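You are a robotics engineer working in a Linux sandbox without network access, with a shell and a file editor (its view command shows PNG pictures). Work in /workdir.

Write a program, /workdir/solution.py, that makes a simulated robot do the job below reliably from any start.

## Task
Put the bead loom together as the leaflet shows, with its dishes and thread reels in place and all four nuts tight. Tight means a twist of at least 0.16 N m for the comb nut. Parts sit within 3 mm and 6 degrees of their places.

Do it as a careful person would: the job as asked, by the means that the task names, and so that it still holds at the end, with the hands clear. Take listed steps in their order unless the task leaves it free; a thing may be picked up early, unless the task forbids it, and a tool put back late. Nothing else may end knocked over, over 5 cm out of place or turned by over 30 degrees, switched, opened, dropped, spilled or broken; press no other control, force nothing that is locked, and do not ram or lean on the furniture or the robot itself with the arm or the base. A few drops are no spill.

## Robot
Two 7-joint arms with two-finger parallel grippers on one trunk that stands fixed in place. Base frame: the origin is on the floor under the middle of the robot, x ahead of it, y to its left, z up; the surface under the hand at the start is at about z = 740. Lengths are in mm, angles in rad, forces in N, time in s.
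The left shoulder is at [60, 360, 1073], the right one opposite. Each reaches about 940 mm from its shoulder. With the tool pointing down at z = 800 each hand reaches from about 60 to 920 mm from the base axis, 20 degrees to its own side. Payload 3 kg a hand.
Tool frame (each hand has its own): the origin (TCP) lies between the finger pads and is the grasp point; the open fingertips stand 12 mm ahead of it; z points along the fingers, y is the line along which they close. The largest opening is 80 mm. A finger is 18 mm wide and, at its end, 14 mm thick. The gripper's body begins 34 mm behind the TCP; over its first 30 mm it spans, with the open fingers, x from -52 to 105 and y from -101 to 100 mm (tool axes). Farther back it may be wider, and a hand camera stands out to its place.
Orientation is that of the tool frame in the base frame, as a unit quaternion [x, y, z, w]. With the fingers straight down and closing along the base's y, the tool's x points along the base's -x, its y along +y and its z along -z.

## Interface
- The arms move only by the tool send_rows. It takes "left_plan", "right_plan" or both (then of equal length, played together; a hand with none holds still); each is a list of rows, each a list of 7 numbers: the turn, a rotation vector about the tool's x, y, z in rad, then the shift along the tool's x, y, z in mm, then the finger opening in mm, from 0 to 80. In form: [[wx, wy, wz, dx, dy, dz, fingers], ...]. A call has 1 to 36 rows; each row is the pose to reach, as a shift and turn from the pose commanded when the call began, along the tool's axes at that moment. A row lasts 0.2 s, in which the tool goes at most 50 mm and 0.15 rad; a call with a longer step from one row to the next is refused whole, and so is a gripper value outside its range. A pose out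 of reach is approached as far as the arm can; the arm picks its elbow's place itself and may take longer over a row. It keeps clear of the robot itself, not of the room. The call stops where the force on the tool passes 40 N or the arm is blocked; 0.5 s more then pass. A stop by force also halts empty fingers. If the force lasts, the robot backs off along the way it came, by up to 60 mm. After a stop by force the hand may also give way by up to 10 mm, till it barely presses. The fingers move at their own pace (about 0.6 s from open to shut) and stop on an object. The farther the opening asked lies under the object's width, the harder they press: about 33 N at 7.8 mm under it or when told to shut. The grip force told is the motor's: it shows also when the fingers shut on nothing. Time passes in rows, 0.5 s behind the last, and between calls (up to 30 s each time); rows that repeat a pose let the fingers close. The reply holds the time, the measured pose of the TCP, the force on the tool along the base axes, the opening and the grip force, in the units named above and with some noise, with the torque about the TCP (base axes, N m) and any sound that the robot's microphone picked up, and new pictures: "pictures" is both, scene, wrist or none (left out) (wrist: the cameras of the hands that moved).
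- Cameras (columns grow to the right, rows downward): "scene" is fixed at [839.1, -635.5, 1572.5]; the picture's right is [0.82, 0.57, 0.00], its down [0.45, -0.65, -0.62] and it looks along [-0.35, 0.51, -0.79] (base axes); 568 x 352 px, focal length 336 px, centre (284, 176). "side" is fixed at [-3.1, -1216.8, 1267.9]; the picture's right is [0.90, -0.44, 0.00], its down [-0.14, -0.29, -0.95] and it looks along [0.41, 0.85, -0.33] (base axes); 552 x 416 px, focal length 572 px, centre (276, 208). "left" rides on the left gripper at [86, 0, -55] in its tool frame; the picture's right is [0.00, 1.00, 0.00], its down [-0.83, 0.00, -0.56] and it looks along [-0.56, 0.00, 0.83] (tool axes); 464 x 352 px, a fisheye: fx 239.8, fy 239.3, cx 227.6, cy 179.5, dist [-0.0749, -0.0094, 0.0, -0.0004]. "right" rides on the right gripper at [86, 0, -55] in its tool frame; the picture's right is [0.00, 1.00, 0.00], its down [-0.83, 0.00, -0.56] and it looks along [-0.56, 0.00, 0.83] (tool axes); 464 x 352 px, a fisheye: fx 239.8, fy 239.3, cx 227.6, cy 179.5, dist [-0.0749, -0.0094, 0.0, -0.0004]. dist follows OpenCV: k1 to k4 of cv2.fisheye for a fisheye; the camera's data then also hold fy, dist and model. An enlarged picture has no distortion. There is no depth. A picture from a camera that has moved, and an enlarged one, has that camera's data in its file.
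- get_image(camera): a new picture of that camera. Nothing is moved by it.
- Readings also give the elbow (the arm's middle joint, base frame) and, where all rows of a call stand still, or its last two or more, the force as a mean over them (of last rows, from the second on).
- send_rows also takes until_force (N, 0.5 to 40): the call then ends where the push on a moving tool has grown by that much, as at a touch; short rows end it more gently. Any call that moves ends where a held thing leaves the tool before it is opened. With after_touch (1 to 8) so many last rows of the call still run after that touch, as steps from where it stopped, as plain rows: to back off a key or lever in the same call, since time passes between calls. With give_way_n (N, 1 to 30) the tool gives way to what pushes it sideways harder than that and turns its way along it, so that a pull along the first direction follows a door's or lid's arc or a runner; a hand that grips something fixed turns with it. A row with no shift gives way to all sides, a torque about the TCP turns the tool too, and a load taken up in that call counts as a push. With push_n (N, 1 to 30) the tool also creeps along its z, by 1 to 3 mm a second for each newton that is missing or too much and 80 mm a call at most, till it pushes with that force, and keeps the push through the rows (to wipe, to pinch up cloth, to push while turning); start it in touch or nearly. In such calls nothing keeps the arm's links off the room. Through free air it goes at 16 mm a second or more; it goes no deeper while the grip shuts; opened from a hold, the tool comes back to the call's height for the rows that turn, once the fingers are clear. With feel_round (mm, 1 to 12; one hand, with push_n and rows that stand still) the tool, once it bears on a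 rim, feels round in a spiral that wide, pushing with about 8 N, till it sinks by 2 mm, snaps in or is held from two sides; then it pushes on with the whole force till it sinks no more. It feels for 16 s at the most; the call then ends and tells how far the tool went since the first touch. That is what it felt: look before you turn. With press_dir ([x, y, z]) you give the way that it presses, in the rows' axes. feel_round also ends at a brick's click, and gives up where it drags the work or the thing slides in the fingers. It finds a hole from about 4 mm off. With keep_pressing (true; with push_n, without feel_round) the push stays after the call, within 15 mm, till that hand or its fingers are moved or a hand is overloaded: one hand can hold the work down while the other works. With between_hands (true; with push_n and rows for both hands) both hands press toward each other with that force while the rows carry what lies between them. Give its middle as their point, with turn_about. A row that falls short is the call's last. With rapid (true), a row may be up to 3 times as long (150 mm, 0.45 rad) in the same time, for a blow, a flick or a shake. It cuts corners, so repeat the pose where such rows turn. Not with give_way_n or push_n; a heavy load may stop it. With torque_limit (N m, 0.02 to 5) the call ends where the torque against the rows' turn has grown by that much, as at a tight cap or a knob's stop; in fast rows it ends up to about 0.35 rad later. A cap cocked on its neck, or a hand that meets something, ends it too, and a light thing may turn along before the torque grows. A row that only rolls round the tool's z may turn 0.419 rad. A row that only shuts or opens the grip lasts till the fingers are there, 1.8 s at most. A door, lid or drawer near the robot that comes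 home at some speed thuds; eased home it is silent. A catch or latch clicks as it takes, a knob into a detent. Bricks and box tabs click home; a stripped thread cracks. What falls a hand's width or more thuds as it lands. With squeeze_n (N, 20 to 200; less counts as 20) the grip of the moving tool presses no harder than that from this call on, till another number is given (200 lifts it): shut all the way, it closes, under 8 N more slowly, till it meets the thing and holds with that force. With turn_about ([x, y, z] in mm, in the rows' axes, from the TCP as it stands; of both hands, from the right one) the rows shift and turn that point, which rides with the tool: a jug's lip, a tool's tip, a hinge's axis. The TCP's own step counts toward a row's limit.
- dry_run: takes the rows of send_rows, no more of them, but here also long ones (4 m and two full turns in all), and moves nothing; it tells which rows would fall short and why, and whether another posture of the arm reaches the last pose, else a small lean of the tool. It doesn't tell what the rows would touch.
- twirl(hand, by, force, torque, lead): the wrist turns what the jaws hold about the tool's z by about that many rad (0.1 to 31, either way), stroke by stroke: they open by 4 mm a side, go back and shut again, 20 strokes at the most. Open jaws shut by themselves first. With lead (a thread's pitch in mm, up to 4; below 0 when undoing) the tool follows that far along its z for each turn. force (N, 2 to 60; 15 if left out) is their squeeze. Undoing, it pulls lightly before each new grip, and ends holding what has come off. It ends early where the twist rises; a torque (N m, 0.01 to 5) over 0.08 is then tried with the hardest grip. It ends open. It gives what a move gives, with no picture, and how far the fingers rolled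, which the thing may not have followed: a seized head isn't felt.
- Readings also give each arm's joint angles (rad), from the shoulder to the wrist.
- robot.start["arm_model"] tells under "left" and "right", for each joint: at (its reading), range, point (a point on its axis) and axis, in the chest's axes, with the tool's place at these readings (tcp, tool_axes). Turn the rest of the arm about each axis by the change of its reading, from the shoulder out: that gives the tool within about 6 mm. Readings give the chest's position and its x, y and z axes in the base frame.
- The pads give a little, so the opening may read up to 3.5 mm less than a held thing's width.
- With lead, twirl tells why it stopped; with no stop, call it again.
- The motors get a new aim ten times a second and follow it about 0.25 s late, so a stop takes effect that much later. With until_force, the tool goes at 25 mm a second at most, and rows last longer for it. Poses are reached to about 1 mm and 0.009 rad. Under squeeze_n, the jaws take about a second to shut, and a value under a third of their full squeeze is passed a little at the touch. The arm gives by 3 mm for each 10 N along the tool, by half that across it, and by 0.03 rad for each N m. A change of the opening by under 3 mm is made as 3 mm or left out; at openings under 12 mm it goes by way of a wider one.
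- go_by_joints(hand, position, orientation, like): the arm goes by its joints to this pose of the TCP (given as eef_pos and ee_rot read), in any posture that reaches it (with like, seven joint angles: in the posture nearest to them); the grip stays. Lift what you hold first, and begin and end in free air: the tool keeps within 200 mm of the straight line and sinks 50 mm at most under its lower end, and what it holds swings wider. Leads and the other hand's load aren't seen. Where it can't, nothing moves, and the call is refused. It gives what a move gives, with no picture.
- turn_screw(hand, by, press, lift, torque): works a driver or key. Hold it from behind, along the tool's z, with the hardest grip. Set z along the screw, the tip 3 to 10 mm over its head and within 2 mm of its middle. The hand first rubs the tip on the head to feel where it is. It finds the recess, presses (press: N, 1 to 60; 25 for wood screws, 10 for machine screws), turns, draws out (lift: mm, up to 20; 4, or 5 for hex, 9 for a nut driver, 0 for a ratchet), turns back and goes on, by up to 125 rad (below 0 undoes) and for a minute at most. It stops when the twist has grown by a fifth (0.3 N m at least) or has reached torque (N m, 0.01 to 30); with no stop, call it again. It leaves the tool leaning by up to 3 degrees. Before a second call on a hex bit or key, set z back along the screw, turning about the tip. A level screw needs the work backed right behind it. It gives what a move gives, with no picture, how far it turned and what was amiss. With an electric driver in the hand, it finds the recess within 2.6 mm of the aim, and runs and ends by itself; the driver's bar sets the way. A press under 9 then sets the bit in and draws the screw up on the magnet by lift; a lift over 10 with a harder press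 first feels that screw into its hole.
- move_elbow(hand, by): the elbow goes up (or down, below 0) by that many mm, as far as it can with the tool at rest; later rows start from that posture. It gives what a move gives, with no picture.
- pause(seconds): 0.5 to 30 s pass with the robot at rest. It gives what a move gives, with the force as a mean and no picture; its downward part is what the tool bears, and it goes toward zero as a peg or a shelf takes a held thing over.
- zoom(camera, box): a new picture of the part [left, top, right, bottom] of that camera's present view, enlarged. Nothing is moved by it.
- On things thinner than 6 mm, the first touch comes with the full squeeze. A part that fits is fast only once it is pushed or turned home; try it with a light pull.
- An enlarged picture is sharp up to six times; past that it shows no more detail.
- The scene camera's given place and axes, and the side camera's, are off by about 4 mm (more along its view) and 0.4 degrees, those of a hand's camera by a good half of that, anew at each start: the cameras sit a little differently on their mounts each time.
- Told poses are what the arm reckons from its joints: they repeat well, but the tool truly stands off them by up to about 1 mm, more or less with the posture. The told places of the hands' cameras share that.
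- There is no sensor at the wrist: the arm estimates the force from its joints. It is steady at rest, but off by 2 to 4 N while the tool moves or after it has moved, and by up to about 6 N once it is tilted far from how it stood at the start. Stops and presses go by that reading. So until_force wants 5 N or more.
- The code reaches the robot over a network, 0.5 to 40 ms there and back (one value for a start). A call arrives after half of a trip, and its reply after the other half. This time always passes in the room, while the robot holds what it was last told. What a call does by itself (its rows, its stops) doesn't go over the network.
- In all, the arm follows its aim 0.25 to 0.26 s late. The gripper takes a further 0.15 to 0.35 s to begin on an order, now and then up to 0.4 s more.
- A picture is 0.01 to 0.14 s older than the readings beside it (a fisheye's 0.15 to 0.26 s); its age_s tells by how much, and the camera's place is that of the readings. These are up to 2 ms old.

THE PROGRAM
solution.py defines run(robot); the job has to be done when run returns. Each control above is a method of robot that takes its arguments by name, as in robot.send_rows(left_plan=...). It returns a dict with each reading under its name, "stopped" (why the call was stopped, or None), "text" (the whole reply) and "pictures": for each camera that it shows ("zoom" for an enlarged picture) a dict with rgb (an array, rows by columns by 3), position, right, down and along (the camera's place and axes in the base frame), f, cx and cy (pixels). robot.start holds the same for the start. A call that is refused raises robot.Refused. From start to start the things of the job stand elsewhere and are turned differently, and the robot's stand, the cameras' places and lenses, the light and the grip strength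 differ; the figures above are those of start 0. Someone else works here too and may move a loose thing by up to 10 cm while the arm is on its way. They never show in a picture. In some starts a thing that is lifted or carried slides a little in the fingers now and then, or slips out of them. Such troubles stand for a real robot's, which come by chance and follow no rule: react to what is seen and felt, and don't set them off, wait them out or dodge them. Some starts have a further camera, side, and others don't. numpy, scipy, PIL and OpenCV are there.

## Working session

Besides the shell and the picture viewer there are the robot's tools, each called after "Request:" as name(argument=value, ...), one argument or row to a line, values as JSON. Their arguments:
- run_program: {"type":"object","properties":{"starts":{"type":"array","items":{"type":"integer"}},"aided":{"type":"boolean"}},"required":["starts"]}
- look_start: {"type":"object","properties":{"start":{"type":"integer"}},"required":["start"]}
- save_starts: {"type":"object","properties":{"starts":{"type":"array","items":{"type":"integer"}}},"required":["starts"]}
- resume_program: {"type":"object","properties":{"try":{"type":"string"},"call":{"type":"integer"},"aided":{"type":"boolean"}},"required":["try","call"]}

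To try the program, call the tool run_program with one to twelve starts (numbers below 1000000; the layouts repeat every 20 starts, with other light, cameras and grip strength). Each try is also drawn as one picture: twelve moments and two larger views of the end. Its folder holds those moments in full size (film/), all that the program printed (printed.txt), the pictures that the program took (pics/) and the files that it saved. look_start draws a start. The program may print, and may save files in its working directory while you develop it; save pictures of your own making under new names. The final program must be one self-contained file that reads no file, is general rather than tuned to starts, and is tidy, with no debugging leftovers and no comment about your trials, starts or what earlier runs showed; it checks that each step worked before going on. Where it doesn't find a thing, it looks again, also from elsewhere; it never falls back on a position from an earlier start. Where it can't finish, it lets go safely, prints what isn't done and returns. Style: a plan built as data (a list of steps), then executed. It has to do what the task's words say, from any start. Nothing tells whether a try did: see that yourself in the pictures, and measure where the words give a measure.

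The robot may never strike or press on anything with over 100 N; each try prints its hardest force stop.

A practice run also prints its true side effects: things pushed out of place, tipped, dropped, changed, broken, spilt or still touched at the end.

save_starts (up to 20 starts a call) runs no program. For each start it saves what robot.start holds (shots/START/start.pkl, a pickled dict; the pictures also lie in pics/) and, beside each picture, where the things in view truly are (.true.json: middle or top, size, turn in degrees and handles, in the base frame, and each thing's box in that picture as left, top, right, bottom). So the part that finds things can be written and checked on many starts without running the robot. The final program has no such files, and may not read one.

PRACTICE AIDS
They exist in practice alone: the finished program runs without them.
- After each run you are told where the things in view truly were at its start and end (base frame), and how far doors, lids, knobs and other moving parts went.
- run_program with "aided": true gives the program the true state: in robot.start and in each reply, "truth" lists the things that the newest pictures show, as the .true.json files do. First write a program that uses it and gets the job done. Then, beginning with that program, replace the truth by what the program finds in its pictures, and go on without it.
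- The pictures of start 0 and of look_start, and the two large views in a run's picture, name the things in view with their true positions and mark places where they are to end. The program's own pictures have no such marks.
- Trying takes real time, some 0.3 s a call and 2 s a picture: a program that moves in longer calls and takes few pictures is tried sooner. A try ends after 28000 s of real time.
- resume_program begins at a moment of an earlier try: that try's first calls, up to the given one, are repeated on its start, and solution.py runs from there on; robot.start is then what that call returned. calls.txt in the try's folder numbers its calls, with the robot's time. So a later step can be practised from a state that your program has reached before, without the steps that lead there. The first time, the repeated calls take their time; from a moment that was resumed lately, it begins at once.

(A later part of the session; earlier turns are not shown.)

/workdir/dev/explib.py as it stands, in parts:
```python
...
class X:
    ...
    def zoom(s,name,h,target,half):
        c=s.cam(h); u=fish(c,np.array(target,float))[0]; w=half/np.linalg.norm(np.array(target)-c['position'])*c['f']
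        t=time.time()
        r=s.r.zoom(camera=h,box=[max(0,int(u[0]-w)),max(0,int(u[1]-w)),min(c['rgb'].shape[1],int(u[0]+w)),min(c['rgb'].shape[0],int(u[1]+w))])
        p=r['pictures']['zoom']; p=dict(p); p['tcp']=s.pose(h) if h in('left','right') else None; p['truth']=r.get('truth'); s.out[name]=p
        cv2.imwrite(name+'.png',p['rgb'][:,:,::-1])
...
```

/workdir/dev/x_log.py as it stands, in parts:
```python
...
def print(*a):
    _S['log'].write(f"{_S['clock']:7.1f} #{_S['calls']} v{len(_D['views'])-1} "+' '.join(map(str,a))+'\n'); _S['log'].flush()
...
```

View /workdir/runs/024_start127/film.png

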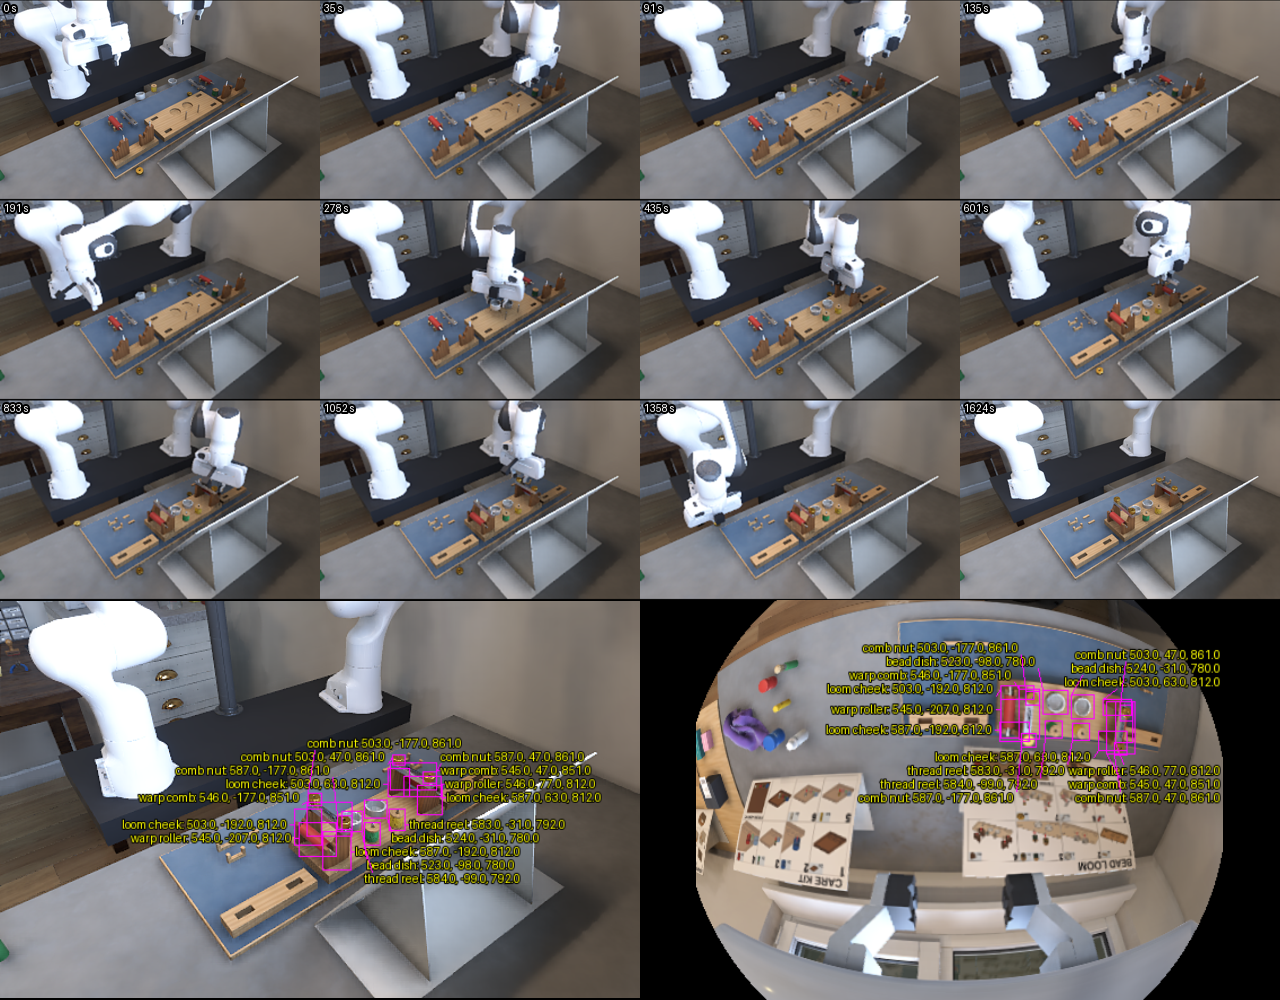

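Request:
run_program(
  starts=[130,131,132,133,134,135,136,137,138,139],
)

```text
start 130: the program ran to its end; ended at 1807 s after 908 calls; force stops 0; side effects: none; picture: runs/025_start130/film.png
truly, at the start (base frame, mm): loom cheek middle [530.0, 203.0, 808.0], turned -90.0 degrees; loom cheek middle [530.0, 303.0, 808.0], turned -90.0 degrees; loom cheek middle [530.0, -232.0, 808.0], turned 90.0 degrees; loom cheek middle [530.0, -332.0, 808.0], turned 90.0 degrees; warp roller middle [375.0, 240.0, 772.0], turned 90.0 degrees; warp comb middle [375.0, 180.0, 768.0], turned -90.0 degrees; bead dish middle [413.0, 320.0, 763.0], turned 84.0 degrees; thread reel middle [373.0, 90.0, 768.0], turned -95.0 degrees; warp roller middle [375.0, -270.0, 772.0], turned 90.0 degrees; warp comb middle [375.0, -210.0, 768.0], turned -90.0 degrees; bead dish middle [463.0, -338.0, 763.0], turned 128.0 degrees; thread reel middle [468.0, 316.0, 768.0], turned 119.0 degrees; comb nut middle [274.0, 179.0, 747.0], turned -96.0 degrees; comb nut middle [471.0, 212.0, 759.0], turned -68.0 degrees; comb nut middle [584.0, -295.0, 751.0], turned 179.0 degrees; comb nut middle [327.0, -415.0, 747.0], turned 75.0 degrees
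truly, at the end (base frame, mm): loom cheek middle [537.0, 113.0, 812.0], turned -91.0 degrees; loom cheek middle [453.0, 113.0, 812.0], turned -91.0 degrees; loom cheek middle [537.0, -143.0, 812.0], turned 89.0 degrees; loom cheek middle [453.0, -142.0, 812.0], turned 89.0 degrees; warp roller middle [494.0, 127.0, 812.0], turned 90.0 degrees; warp comb middle [495.0, 97.0, 851.0], turned 90.0 degrees; bead dish middle [474.0, 19.0, 780.0], turned -20.0 degrees; thread reel middle [533.0, 19.0, 792.0], turned -171.0 degrees; warp roller middle [495.0, -157.0, 812.0], turned -90.0 degrees; warp comb middle [495.0, -127.0, 851.0], turned -90.0 degrees; bead dish middle [473.0, -48.0, 780.0], turned -172.0 degrees; thread reel middle [533.0, -49.0, 792.0], turned 123.0 degrees; comb nut middle [452.0, 97.0, 861.0], turned 159.0 degrees; comb nut middle [536.0, 97.0, 861.0], turned -112.0 degrees; comb nut middle [453.0, -127.0, 861.0], turned -89.0 degrees; comb nut middle [537.0, -127.0, 861.0], turned 60.0 degrees
green reel on the right pin: the left arm did not get where it should: stopped in row 8 (left hand): the held thing left the tool; the commanded pose is now the measured one
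green reel on the right pin: the green reel has to be looked for
far right cheek: the loom cheek has to be looked for
near right cheek: the loom cheek has to be looked for
near left nut on its stud: the comb nut has to be looked for
The loom is put together.

start 131: the program ran to its end; ended at 80 s after 74 calls; force stops 0; side effects: none; picture: runs/025_start131/film.png
truly, at the start (base frame, mm): loom cheek middle [630.0, 152.0, 808.0], turned -90.0 degrees; loom cheek middle [630.0, 252.0, 808.0], turned -90.0 degrees; loom cheek middle [630.0, -282.0, 808.0], turned 90.0 degrees; loom cheek middle [630.0, -382.0, 808.0], turned 90.0 degrees; warp roller middle [475.0, 190.0, 772.0], turned 90.0 degrees; warp comb middle [475.0, 130.0, 768.0], turned -90.0 degrees; bead dish middle [683.0, 193.0, 760.0], turned -15.0 degrees; thread reel middle [372.0, -132.0, 753.0], turned 94.0 degrees; warp roller middle [475.0, -320.0, 772.0], turned 90.0 degrees; warp comb middle [475.0, -260.0, 768.0], turned -90.0 degrees; bead dish middle [369.0, -2.0, 751.0], turned 88.0 degrees; thread reel middle [389.0, 342.0, 756.0], turned -166.0 degrees; comb nut middle [645.0, 330.0, 747.0], turned -144.0 degrees; comb nut middle [579.0, 220.0, 759.0], turned 112.0 degrees; comb nut middle [579.0, -268.0, 759.0], turned 52.0 degrees; comb nut middle [381.0, -177.0, 751.0], turned 85.0 degrees
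truly, at the end (base frame, mm): loom cheek middle [630.0, 152.0, 808.0], turned -90.0 degrees; loom cheek middle [630.0, 252.0, 808.0], turned -90.0 degrees; loom cheek middle [630.0, -282.0, 808.0], turned 90.0 degrees; loom cheek middle [630.0, -382.0, 808.0], turned 90.0 degrees; warp roller middle [475.0, 190.0, 772.0], turned 90.0 degrees; warp comb middle [475.0, 130.0, 768.0], turned -90.0 degrees; bead dish middle [683.0, 193.0, 760.0], turned -15.0 degrees; thread reel middle [372.0, -132.0, 753.0], turned 94.0 degrees; warp roller middle [475.0, -320.0, 772.0], turned 90.0 degrees; warp comb middle [475.0, -260.0, 768.0], turned -90.0 degrees; bead dish middle [369.0, -2.0, 751.0], turned 88.0 degrees; thread reel middle [389.0, 342.0, 756.0], turned -166.0 degrees; comb nut middle [645.0, 330.0, 747.0], turned -144.0 degrees; comb nut middle [579.0, 220.0, 759.0], turned 112.0 degrees; comb nut middle [579.0, -268.0, 759.0], turned 52.0 degrees; comb nut middle [381.0, -177.0, 751.0], turned 85.0 degrees
find the board: the right camera's pictures of the board do not agree
find the board: the right camera's pictures of the board do not agree
find the board: the right camera's pictures of the board do not agree
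Not done: find the board; find the loose parts; left dish; right dish; yellow reel on the left pin; green reel on the right pin; nuts out of the loom's way; far left cheek; near left cheek; far right cheek; near right cheek; left roller; right roller; left comb; right comb; far left nut on its stud; far left nut tight; near left nut on its stud; near left nut tight; far right nut on its stud; far right nut tight; near right nut on its stud; near right nut tight; hands clear

start 132: the program ran to its end; ended at 1743 s after 893 calls; force stops 0; side effects: none; picture: runs/025_start132/film.png
truly, at the start (base frame, mm): loom cheek middle [680.0, 253.0, 808.0], turned -90.0 degrees; loom cheek middle [680.0, 353.0, 808.0], turned -90.0 degrees; loom cheek middle [680.0, -182.0, 808.0], turned 90.0 degrees; loom cheek middle [680.0, -282.0, 808.0], turned 90.0 degrees; warp roller middle [525.0, 290.0, 772.0], turned 90.0 degrees; warp comb middle [525.0, 230.0, 768.0], turned -90.0 degrees; bead dish middle [483.0, -24.0, 763.0], turned 105.0 degrees; thread reel middle [429.0, 112.0, 756.0], turned -60.0 degrees; warp roller middle [525.0, -220.0, 772.0], turned 90.0 degrees; warp comb middle [525.0, -160.0, 768.0], turned -90.0 degrees; bead dish middle [545.0, 158.0, 763.0], turned 93.0 degrees; thread reel middle [645.0, 432.0, 753.0], turned 179.0 degrees; comb nut middle [737.0, 205.0, 747.0], turned 53.0 degrees; comb nut middle [425.0, 374.0, 747.0], turned -21.0 degrees; comb nut middle [460.0, -89.0, 759.0], turned 32.0 degrees; comb nut middle [721.0, -217.0, 759.0], turned -120.0 degrees
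truly, at the end (base frame, mm): loom cheek middle [687.0, 163.0, 812.0], turned -90.0 degrees; loom cheek middle [603.0, 163.0, 812.0], turned -91.0 degrees; loom cheek middle [687.0, -92.0, 812.0], turned 90.0 degrees; loom cheek middle [603.0, -92.0, 812.0], turned 89.0 degrees; warp roller middle [645.0, 177.0, 812.0], turned -90.0 degrees; warp comb middle [645.0, 147.0, 851.0], turned -89.0 degrees; bead dish middle [624.0, 1.0, 780.0], turned 135.0 degrees; thread reel middle [683.0, 70.0, 792.0], turned -14.0 degrees; warp roller middle [646.0, -106.0, 812.0], turned 90.0 degrees; warp comb middle [645.0, -77.0, 851.0], turned -90.0 degrees; bead dish middle [623.0, 69.0, 780.0], turned 49.0 degrees; thread reel middle [683.0, 1.0, 792.0], turned 19.0 degrees; comb nut middle [686.0, 148.0, 861.0], turned -33.0 degrees; comb nut middle [603.0, -77.0, 861.0], turned -127.0 degrees; comb nut middle [603.0, 147.0, 861.0], turned 47.0 degrees; comb nut middle [687.0, -77.0, 861.0], turned 2.0 degrees
green reel on the right pin: the left arm did not get where it should: stopped in row 9 (left hand): the held thing left the tool; the commanded pose is now the measured one
nuts out of the loom's way: the left arm did not get where it should: stopped in row 5 (left hand): the held thing left the tool; the commanded pose is now the measured one
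nuts out of the loom's way: the left arm did not get where it should: stopped in row 12 (left hand): the held thing left the tool; the commanded pose is now the measured one
nuts out of the loom's way: the comb nut has to be looked for
far left cheek: the loom cheek did not go in
The loom is put together.

start 133: the program ran to its end; ended at 1681 s after 792 calls; force stops 0; side effects: none; picture: runs/025_start133/film.png
truly, at the start (base frame, mm): loom cheek middle [530.0, 252.0, 808.0], turned -90.0 degrees; loom cheek middle [530.0, 352.0, 808.0], turned -90.0 degrees; loom cheek middle [530.0, -182.0, 808.0], turned 90.0 degrees; loom cheek middle [530.0, -282.0, 808.0], turned 90.0 degrees; warp roller middle [375.0, 290.0, 772.0], turned 90.0 degrees; warp comb middle [375.0, 230.0, 768.0], turned -90.0 degrees; bead dish middle [272.0, 125.0, 751.0], turned 115.0 degrees; thread reel middle [330.0, -384.0, 756.0], turned 123.0 degrees; warp roller middle [375.0, -220.0, 772.0], turned 90.0 degrees; warp comb middle [375.0, -160.0, 768.0], turned -90.0 degrees; bead dish middle [272.0, -9.0, 751.0], turned -69.0 degrees; thread reel middle [444.0, 396.0, 768.0], turned -157.0 degrees; comb nut middle [429.0, 452.0, 747.0], turned 167.0 degrees; comb nut middle [260.0, 272.0, 747.0], turned 49.0 degrees; comb nut middle [259.0, -203.0, 747.0], turned -55.0 degrees; comb nut middle [265.0, -301.0, 747.0], turned 78.0 degrees
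truly, at the end (base frame, mm): loom cheek middle [537.0, 163.0, 812.0], turned -90.0 degrees; loom cheek middle [453.0, 162.0, 812.0], turned -91.0 degrees; loom cheek middle [537.0, -93.0, 812.0], turned 90.0 degrees; loom cheek middle [453.0, -93.0, 812.0], turned 89.0 degrees; warp roller middle [495.0, 177.0, 812.0], turned 90.0 degrees; warp comb middle [495.0, 146.0, 851.0], turned -90.0 degrees; bead dish middle [473.0, 69.0, 780.0], turned 55.0 degrees; thread reel middle [533.0, 69.0, 792.0], turned 167.0 degrees; warp roller middle [495.0, -107.0, 812.0], turned -90.0 degrees; warp comb middle [495.0, -77.0, 851.0], turned -90.0 degrees; bead dish middle [472.0, 1.0, 780.0], turned -10.0 degrees; thread reel middle [533.0, 0.0, 792.0], turned -173.0 degrees; comb nut middle [453.0, 147.0, 861.0], turned 176.0 degrees; comb nut middle [537.0, 147.0, 861.0], turned -51.0 degrees; comb nut middle [537.0, -77.0, 861.0], turned 52.0 degrees; comb nut middle [453.0, -77.0, 861.0], turned 150.0 degrees
far left cheek: the left arm did not get where it should: stopped in row 5 (left hand): the held thing left the tool; the commanded pose is now the measured one
The loom is put together.

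start 134: the program ran to its end; ended at 1573 s after 776 calls; force stops 0; side effects: none; picture: runs/025_start134/film.png
truly, at the start (base frame, mm): loom cheek middle [630.0, 153.0, 808.0], turned -90.0 degrees; loom cheek middle [630.0, 253.0, 808.0], turned -90.0 degrees; loom cheek middle [630.0, -282.0, 808.0], turned 90.0 degrees; loom cheek middle [630.0, -382.0, 808.0], turned 90.0 degrees; warp roller middle [475.0, 190.0, 772.0], turned 90.0 degrees; warp comb middle [475.0, 130.0, 768.0], turned -90.0 degrees; bead dish middle [439.0, 292.0, 763.0], turned 64.0 degrees; thread reel middle [362.0, -36.0, 756.0], turned -163.0 degrees; warp roller middle [475.0, -320.0, 772.0], turned 90.0 degrees; warp comb middle [475.0, -260.0, 768.0], turned -90.0 degrees; bead dish middle [448.0, -138.0, 763.0], turned 88.0 degrees; thread reel middle [447.0, -218.0, 768.0], turned -171.0 degrees; comb nut middle [365.0, 293.0, 747.0], turned -110.0 degrees; comb nut middle [381.0, 126.0, 747.0], turned 156.0 degrees; comb nut middle [436.0, -414.0, 759.0], turned 75.0 degrees; comb nut middle [365.0, -218.0, 747.0], turned -4.0 degrees
truly, at the end (base frame, mm): loom cheek middle [637.0, 63.0, 812.0], turned -91.0 degrees; loom cheek middle [553.0, 63.0, 812.0], turned -91.0 degrees; loom cheek middle [637.0, -192.0, 812.0], turned 89.0 degrees; loom cheek middle [553.0, -192.0, 812.0], turned 89.0 degrees; warp roller middle [595.0, 77.0, 812.0], turned -90.0 degrees; warp comb middle [595.0, 47.0, 851.0], turned -89.0 degrees; bead dish middle [573.0, -99.0, 780.0], turned -40.0 degrees; thread reel middle [634.0, -30.0, 792.0], turned 65.0 degrees; warp roller middle [595.0, -207.0, 812.0], turned 90.0 degrees; warp comb middle [596.0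, -177.0, 851.0], turned -89.0 degrees; bead dish middle [573.0, -31.0, 780.0], turned 118.0 degrees; thread reel middle [633.0, -99.0, 792.0], turned 143.0 degrees; comb nut middle [553.0, 47.0, 861.0], turned 164.0 degrees; comb nut middle [553.0, -177.0, 861.0], turned 9.0 degrees; comb nut middle [637.0, -177.0, 861.0], turned 47.0 degrees; comb nut middle [637.0, 47.0, 861.0], turned 89.0 degrees
The loom is put together.

start 135: the program ran to its end; ended at 1620 s after 806 calls; force stops 0; side effects: none; picture: runs/025_start135/film.png
truly, at the start (base frame, mm): loom cheek middle [580.0, 202.0, 808.0], turned -90.0 degrees; loom cheek middle [580.0, 302.0, 808.0], turned -90.0 degrees; loom cheek middle [580.0, -232.0, 808.0], turned 90.0 degrees; loom cheek middle [580.0, -332.0, 808.0], turned 90.0 degrees; warp roller middle [425.0, 240.0, 772.0], turned 90.0 degrees; warp comb middle [425.0, 180.0, 768.0], turned -90.0 degrees; bead dish middle [349.0, 122.0, 763.0], turned -74.0 degrees; thread reel middle [419.0, -404.0, 756.0], turned 77.0 degrees; warp roller middle [425.0, -270.0, 772.0], turned 90.0 degrees; warp comb middle [425.0, -210.0, 768.0], turned -90.0 degrees; bead dish middle [635.0, -261.0, 759.0], turned 86.0 degrees; thread reel middle [327.0, -68.0, 756.0], turned 9.0 degrees; comb nut middle [542.0, 295.0, 759.0], turned 59.0 degrees; comb nut middle [546.0, 224.0, 759.0], turned -153.0 degrees; comb nut middle [575.0, -431.0, 747.0], turned 69.0 degrees; comb nut middle [334.0, -374.0, 751.0], turned -89.0 degrees
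truly, at the end (base frame, mm): loom cheek middle [587.0, 112.0, 812.0], turned -90.0 degrees; loom cheek middle [503.0, 112.0, 812.0], turned -91.0 degrees; loom cheek middle [587.0, -143.0, 812.0], turned 90.0 degrees; loom cheek middle [503.0, -143.0, 812.0], turned 89.0 degrees; warp roller middle [545.0, 127.0, 812.0], turned 90.0 degrees; warp comb middle [545.0, 97.0, 851.0], turned -90.0 degrees; bead dish middle [523.0, 20.0, 780.0], turned -119.0 degrees; thread reel middle [583.0, 19.0, 792.0], turned 100.0 degrees; warp roller middle [546.0, -157.0, 812.0], turned 90.0 degrees; warp comb middle [545.0, -127.0, 851.0], turned -89.0 degrees; bead dish middle [524.0, -49.0, 780.0], turned 145.0 degrees; thread reel middle [583.0, -50.0, 792.0], turned 79.0 degrees; comb nut middle [503.0, 97.0, 861.0], turned -31.0 degrees; comb nut middle [587.0, 97.0, 861.0], turned -44.0 degrees; comb nut middle [587.0, -127.0, 861.0], turned 90.0 degrees; comb nut middle [503.0, -127.0, 861.0], turned 6.0 degrees
nuts out of the loom's way: the comb nut has to be looked for
near right nut on its stud: the left hand does not get over the comb nut
The loom is put together.

start 136: the program ran to its end; ended at 1541 s after 772 calls; force stops 0; side effects: none; picture: runs/025_start136/film.png
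truly, at the start (base frame, mm): loom cheek middle [680.0, 303.0, 808.0], turned -90.0 degrees; loom cheek middle [680.0, 403.0, 808.0], turned -90.0 degrees; loom cheek middle [680.0, -132.0, 808.0], turned 90.0 degrees; loom cheek middle [680.0, -232.0, 808.0], turned 90.0 degrees; warp roller middle [525.0, 340.0, 772.0], turned 90.0 degrees; warp comb middle [525.0, 280.0, 768.0], turned -90.0 degrees; bead dish middle [430.0, -150.0, 758.0], turned 179.0 degrees; thread reel middle [634.0, -234.0, 768.0], turned 80.0 degrees; warp roller middle [525.0, -170.0, 772.0], turned 90.0 degrees; warp comb middle [525.0, -110.0, 768.0], turned -90.0 degrees; bead dish middle [453.0, -7.0, 763.0], turned 162.0 degrees; thread reel middle [453.0, 225.0, 768.0], turned -13.0 degrees; comb nut middle [453.0, 108.0, 759.0], turned -80.0 degrees; comb nut middle [434.0, 292.0, 750.0], turned -110.0 degrees; comb nut middle [749.0, -208.0, 747.0], turned 57.0 degrees; comb nut middle [433.0, -309.0, 747.0], turned -132.0 degrees
truly, at the end (base frame, mm): loom cheek middle [687.0, 213.0, 812.0], turned -91.0 degrees; loom cheek middle [603.0, 213.0, 812.0], turned -91.0 degrees; loom cheek middle [687.0, -42.0, 812.0], turned 89.0 degrees; loom cheek middle [603.0, -43.0, 812.0], turned 89.0 degrees; warp roller middle [645.0, 227.0, 812.0], turned 90.0 degrees; warp comb middle [644.0, 197.0, 851.0], turned -90.0 degrees; bead dish middle [623.0, 52.0, 780.0], turned -61.0 degrees; thread reel middle [683.0, 119.0, 792.0], turned 94.0 degrees; warp roller middle [646.0, -57.0, 812.0], turned 90.0 degrees; warp comb middle [645.0, -27.0, 851.0], turned -89.0 degrees; bead dish middle [623.0, 120.0, 780.0], turned -169.0 degrees; thread reel middle [683.0, 51.0, 792.0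], turned 16.0 degrees; comb nut middle [687.0, 197.0, 861.0], turned -73.0 degrees; comb nut middle [603.0, -27.0, 861.0], turned 119.0 degrees; comb nut middle [603.0, 197.0, 861.0], turned 92.0 degrees; comb nut middle [687.0, -27.0, 861.0], turned -130.0 degrees
The loom is put together.

start 137: the program ran to its end; ended at 1579 s after 790 calls; force stops 0; side effects: none; picture: runs/025_start137/film.png
truly, at the start (base frame, mm): loom cheek middle [630.0, 302.0, 808.0], turned -90.0 degrees; loom cheek middle [630.0, 402.0, 808.0], turned -90.0 degrees; loom cheek middle [630.0, -132.0, 808.0], turned 90.0 degrees; loom cheek middle [630.0, -232.0, 808.0], turned 90.0 degrees; warp roller middle [475.0, 340.0, 772.0], turned 90.0 degrees; warp comb middle [475.0, 280.0, 768.0], turned -90.0 degrees; bead dish middle [369.0, -177.0, 751.0], turned -155.0 degrees; thread reel middle [690.0, 182.0, 756.0], turned -97.0 degrees; warp roller middle [475.0, -170.0, 772.0], turned 90.0 degrees; warp comb middle [475.0, -110.0, 768.0], turned -90.0 degrees; bead dish middle [373.0, -47.0, 757.0], turned -6.0 degrees; thread reel middle [429.0, 485.0, 756.0], turned 44.0 degrees; comb nut middle [564.0, 299.0, 759.0], turned 13.0 degrees; comb nut middle [382.0, 480.0, 747.0], turned -106.0 degrees; comb nut middle [475.0, -300.0, 747.0], turned -36.0 degrees; comb nut middle [689.0, -224.0, 747.0], turned -17.0 degrees
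truly, at the end (base frame, mm): loom cheek middle [637.0, 213.0, 812.0], turned -90.0 degrees; loom cheek middle [553.0, 212.0, 812.0], turned -91.0 degrees; loom cheek middle [637.0, -43.0, 812.0], turned 89.0 degrees; loom cheek middle [553.0, -43.0, 812.0], turned 89.0 degrees; warp roller middle [595.0, 227.0, 812.0], turned -90.0 degrees; warp comb middle [595.0, 197.0, 851.0], turned -89.0 degrees; bead dish middle [574.0, 51.0, 780.0], turned -20.0 degrees; thread reel middle [633.0, 119.0, 792.0], turned -128.0 degrees; warp roller middle [595.0, -57.0, 812.0], turned 90.0 degrees; warp comb middle [595.0, -27.0, 851.0], turned -90.0 degrees; bead dish middle [574.0, 119.0, 780.0], turned 113.0 degrees; thread reel middle [633.0, 51.0, 792.0], turned -3.0 degrees; comb nut middle [637.0, 197.0, 861.0], turned -13.0 degrees; comb nut middle [553.0, 197.0, 861.0], turned -144.0 degrees; comb nut middle [637.0, -27.0, 861.0], turned -109.0 degrees; comb nut middle [553.0, -27.0, 861.0], turned 43.0 degrees
right dish: the left arm did not get where it should: stopped in row 5 (left hand): the held thing left the tool; the commanded pose is now the measured one
The loom is put together.

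start 138: the program ran to its end; ended at 1697 s after 803 calls; force stops 0; side effects: none; picture: runs/025_start138/film.png
truly, at the start (base frame, mm): loom cheek middle [530.0, 152.0, 808.0], turned -90.0 degrees; loom cheek middle [530.0, 252.0, 808.0], turned -90.0 degrees; loom cheek middle [530.0, -282.0, 808.0], turned 90.0 degrees; loom cheek middle [530.0, -382.0, 808.0], turned 90.0 degrees; warp roller middle [375.0, 190.0, 772.0], turned 90.0 degrees; warp comb middle [375.0, 130.0, 768.0], turned -90.0 degrees; bead dish middle [363.0, -138.0, 763.0], turned -173.0 degrees; thread reel middle [488.0, -297.0, 768.0], turned 114.0 degrees; warp roller middle [375.0, -320.0, 772.0], turned 90.0 degrees; warp comb middle [375.0, -260.0, 768.0], turned -90.0 degrees; bead dish middle [382.0, 49.0, 763.0], turned 55.0 degrees; thread reel middle [329.0, 338.0, 753.0], turned -170.0 degrees; comb nut middle [514.0, 333.0, 747.0], turned 139.0 degrees; comb nut middle [470.0, 260.0, 759.0], turned -50.0 degrees; comb nut middle [488.0, -359.0, 759.0], turned 60.0 degrees; comb nut middle [281.0, -225.0, 747.0], turned 60.0 degrees
truly, at the end (base frame, mm): loom cheek middle [537.0, 63.0, 812.0], turned -90.0 degrees; loom cheek middle [453.0, 63.0, 812.0], turned -91.0 degrees; loom cheek middle [537.0, -192.0, 812.0], turned 90.0 degrees; loom cheek middle [453.0, -192.0, 812.0], turned 89.0 degrees; warp roller middle [495.0, 77.0, 812.0], turned 90.0 degrees; warp comb middle [495.0, 48.0, 851.0], turned 90.0 degrees; bead dish middle [473.0, -99.0, 780.0], turned 172.0 degrees; thread reel middle [533.0, -31.0, 792.0], turned -36.0 degrees; warp roller middle [496.0, -206.0, 812.0], turned 90.0 degrees; warp comb middle [495.0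, -177.0, 851.0], turned -90.0 degrees; bead dish middle [473.0, -30.0, 780.0], turned -19.0 degrees; thread reel middle [534.0, -99.0, 792.0], turned -104.0 degrees; comb nut middle [453.0, 47.0, 861.0], turned 124.0 degrees; comb nut middle [537.0, 47.0, 861.0], turned -108.0 degrees; comb nut middle [537.0, -177.0, 861.0], turned 75.0 degrees; comb nut middle [453.0, -177.0, 861.0], turned 134.0 degrees
green reel on the right pin: the green reel has to be looked for
The loom is put together.

start 139: the program ran to its end; ended at 2222 s after 1074 calls; force stops 0; side effects: none; picture: runs/025_start139/film.png
truly, at the start (base frame, mm): loom cheek middle [580.0, 252.0, 808.0], turned -90.0 degrees; loom cheek middle [580.0, 352.0, 808.0], turned -90.0 degrees; loom cheek middle [580.0, -182.0, 808.0], turned 90.0 degrees; loom cheek middle [580.0, -282.0, 808.0], turned 90.0 degrees; warp roller middle [425.0, 290.0, 772.0], turned 90.0 degrees; warp comb middle [425.0, 230.0, 768.0], turned -90.0 degrees; bead dish middle [531.0, 282.0, 763.0], turned -33.0 degrees; thread reel middle [351.0, -262.0, 768.0], turned -156.0 degrees; warp roller middle [425.0, -220.0, 772.0], turned 90.0 degrees; warp comb middle [425.0, -160.0, 768.0], turned -90.0 degrees; bead dish middle [529.0, -258.0, 763.0], turned -148.0 degrees; thread reel middle [355.0, 72.0, 768.0], turned -113.0 degrees; comb nut middle [322.0, 275.0, 747.0], turned -4.0 degrees; comb nut middle [309.0, 210.0, 747.0], turned 23.0 degrees; comb nut middle [422.0, -319.0, 759.0], turned 44.0 degrees; comb nut middle [679.0, -254.0, 747.0], turned -143.0 degrees
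truly, at the end (base frame, mm): loom cheek middle [587.0, 163.0, 812.0], turned -91.0 degrees; loom cheek middle [503.0, 162.0, 812.0], turned -91.0 degrees; loom cheek middle [587.0, -93.0, 812.0], turned 89.0 degrees; loom cheek middle [503.0, -93.0, 812.0], turned 89.0 degrees; warp roller middle [545.0, 177.0, 812.0], turned -90.0 degrees; warp comb middle [545.0, 147.0, 851.0], turned -90.0 degrees; bead dish middle [524.0, 69.0, 780.0], turned 87.0 degrees; thread reel middle [583.0, 68.0, 792.0], turned -78.0 degrees; warp roller middle [545.0, -107.0, 812.0], turned 90.0 degrees; warp comb middle [545.0, -78.0, 851.0], turned 90.0 degrees; bead dish middle [523.0, 1.0, 780.0], turned 92.0 degrees; thread reel middle [583.0, 2.0, 792.0], turned 133.0 degrees; comb nut middle [503.0, 147.0, 861.0], turned 178.0 degrees; comb nut middle [587.0, 147.0, 861.0], turned -66.0 degrees; comb nut middle [587.0, -77.0, 861.0], turned 48.0 degrees; comb nut middle [503.0, -77.0, 861.0], turned -171.0 degrees
far right cheek: the right arm did not get where it should: stopped in row 5 (right hand): the held thing left the tool; the commanded pose is now the measured one
The loom is put together.
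```

```bash
cd /workdir; ls runs/025_start131/pics | head -60; cat runs/025_start131/calls.txt | tr '\n' ';' | cut -c1-1800; echo; cat runs/025_start131/pics/$(ls runs/025_start131/pics | grep json | head -3 | tail -1)
```

```text
000_left.json
000_left.png
000_right.json
000_right.png
000_scene.json
000_scene.png
000_side.json
000_side.png
008_zoom.json
008_zoom.png
012_zoom.json
012_zoom.png
017_zoom.json
017_zoom.png
022_zoom.json
022_zoom.png
026_zoom.json
026_zoom.png
029_zoom.json
029_zoom.png
034_zoom.json
034_zoom.png
038_zoom.json
038_zoom.png
043_zoom.json
043_zoom.png
048_zoom.json
048_zoom.png
053_zoom.json
053_zoom.png
055_zoom.json
055_zoom.png
061_zoom.json
061_zoom.png
066_zoom.json
066_zoom.png
070_zoom.json
070_zoom.png
075_zoom.json
075_zoom.png
081_zoom.json
081_zoom.png
083_zoom.json
083_zoom.png
1 0.9 s dry_run;2 2.4 s send_rows;3 3.6 s go_by_joints;4 3.6 s dry_run;5 5.4 s send_rows;6 6.4 s pause;7 6.4 s zoom;8 7.5 s dry_run;9 9.2 s send_rows;10 10.2 s pause;11 10.2 s zoom;12 10.3 s dry_run;13 11.8 s send_rows;14 12.9 s pause;15 12.9 s zoom;16 13.0 s dry_run;17 16.5 s send_rows;18 17.6 s pause;19 17.6 s zoom;20 17.7 s dry_run;21 20.8 s send_rows;22 21.9 s pause;23 21.9 s zoom;24 22.9 s pause;25 22.9 s zoom;26 23.2 s dry_run;27 29.0 s send_rows;28 30.0 s pause;29 30.0 s zoom;30 31.1 s dry_run;31 32.9 s send_rows;32 33.9 s pause;33 33.9 s zoom;34 34.0 s dry_run;35 35.5 s send_rows;36 36.6 s pause;37 36.6 s zoom;38 36.7 s dry_run;39 40.2 s send_rows;40 41.2 s pause;41 41.3 s zoom;42 41.4 s dry_run;43 44.5 s send_rows;44 45.5 s pause;45 45.6 s zoom;46 46.6 s pause;47 46.6 s zoom;48 47.9 s move_elbow;49 48.0 s dry_run;50 53.7 s send_rows;51 54.7 s pause;52 54.7 s zoom;53 56.0 s dry_run;54 57.7 s send_rows;55 58.7 s pause;56 58.7 s zoom;57 58.8 s dry_run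;58 60.4 s send_rows;59 61.4 s pause;60 61.4 s zoom;61 61.5 s dry_run;62 65.0 s send_rows;63 66.1 s pause;64 66.1 s zoom;65 67.2 s move_elbow;66 67.3 s dry_run;67 70.4 s send_rows;68 71.4 s pause;69 71.5 s zoom;70 72.5 s pause;71 72.5 s zoom;72 72.8 s dry_run;73 78.5 s send_rows;74 80.3 s go_by_joints;

{"position": [219.9, -768.8, 1357.3], "right": [0.9081, -0.4188, 0.0], "down": [-0.2372, -0.5143, -0.8241], "along": [0.3452, 0.7484, -0.5664], "f": 483.6, "cx": 284.0, "cy": 176.0, "age_s": 0.082}
```

View /workdir/runs/025_start131/film.png

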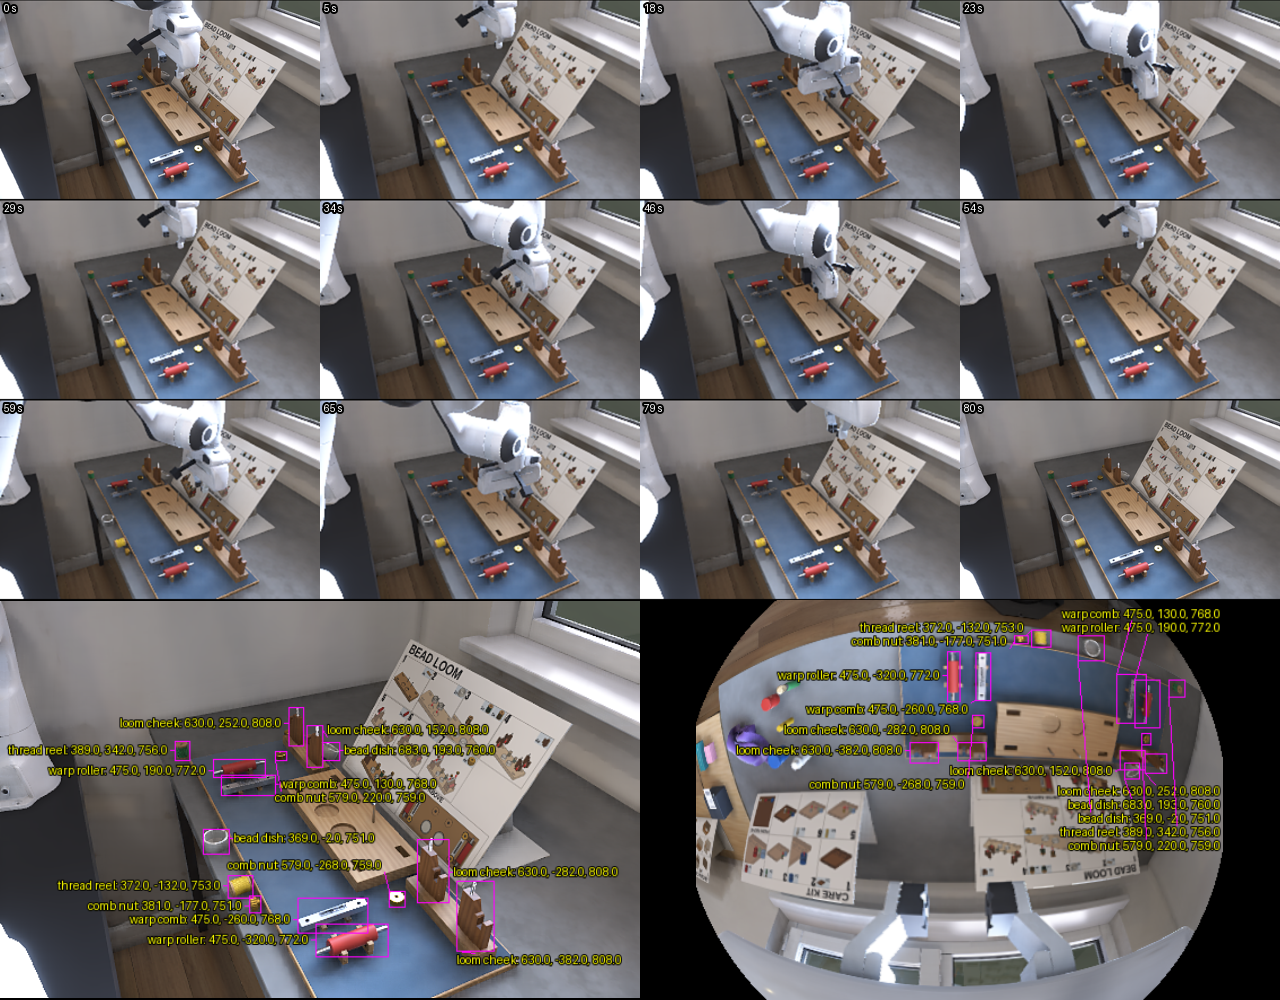

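```bash
cd /workdir; cat runs/025_start131/pics/012_zoom.json; echo; python - <<'E'
import cv2,numpy as np,glob
fs=sorted(glob.glob('runs/025_start131/pics/*zoom.png'))[:6]
ims=[cv2.imread(f) for f in fs]
print([i.shape for i in ims])
def fit(i,w=520,h=420):
    s=min(w/i.shape[1],h/i.shape[0]); i=cv2.resize(i,None,fx=s,fy=s,interpolation=cv2.INTER_AREA); o=np.zeros((h,w,3),np.uint8); o[:i.shape[0],:i.shape[1]]=i; return o
cv2.imwrite('v/a.png',np.vstack([np.hstack([fit(i) for i in ims[k:k+3]]) for k in (0,3)]))
E
sed -n 1,40p dev/t_m.py; ls dev
```

```text
{"position": [564.0, -149.2, 961.2], "right": [-0.0016, 1.0, -0.0022], "down": [0.8264, 0.0026, 0.5631], "along": [0.5631, -0.0009, -0.8264], "f": 398.0, "cx": 235.1, "cy": 437.8, "age_s": 0.208}
[(464, 464, 3), (464, 464, 3), (464, 464, 3), (464, 464, 3), (464, 464, 3), (464, 464, 3)]
"""t_m.py run:view[r] ... montage across runs"""
from load import *; import sol
ims=[]; size=int(os.environ.get('S',300)); C={}
for a in sys.argv[1:]:
    run,n=a.split(':'); D=C.setdefault(run,None) or pickle.load(open(f'runs/{run}/out.pkl','rb')); C[run]=D
    raw=n.endswith('r'); n=int(n.rstrip('r')); E=[e for e in D['events'] if n in e[1]]
    ims.append(draw(unpack(D['views'][n]),[] if raw or not E else [(getattr(sol,k),f) for k,f in E[-1][2]],a[4:],size))
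mont(ims,min(len(ims),int(os.environ.get('C',4))))
_e.py
box.pkl
build.py
cal.pkl
ed.py
explib.py
fits.pkl
lay.py
leaf.pkl
load.py
m1.py
m2.py
m3.py
m4.py
m5.py
m6.py
m7.py
meas.py
mont.py
solution_024.py
src
src_014
src_016
src_017
src_019
src_020
src_021pre
src_024
stats.py
t_board.py
t_board2.py
t_box.py
t_c.py
t_cal.py
t_cal2.py
t_coil.py
t_d1.py
t_d10.py
t_d2.py
t_d3.py
t_d4.py
t_d5.py
t_d6.py
t_d7.py
t_d8.py
t_d9.py
t_dbg.py
t_dims.py
t_ev.py
t_fing.py
t_fing2.py
t_flip.py
t_hand.py
t_hand2.py
t_id.py
t_id2.py
t_id3.py
t_id4.py
t_ik.py
t_leaf.py
t_leaf2.py
t_leaf3.py
t_m.py
t_mix.py
t_ortho.py
t_plan.py
t_rand.py
t_rel.py
t_rest.py
t_rest2.py
t_settle.py
t_shove.py
t_show.py
t_sim.py
t_spot.py
t_tray.py
t_v.py
t_vp.py
t_x.py
tr.sh
x_board.npy
x_collect.py
x_drop.py
x_elbow.py
x_fast.py
x_flip.py
x_log.py
x_settle.py
x_shove.py
```

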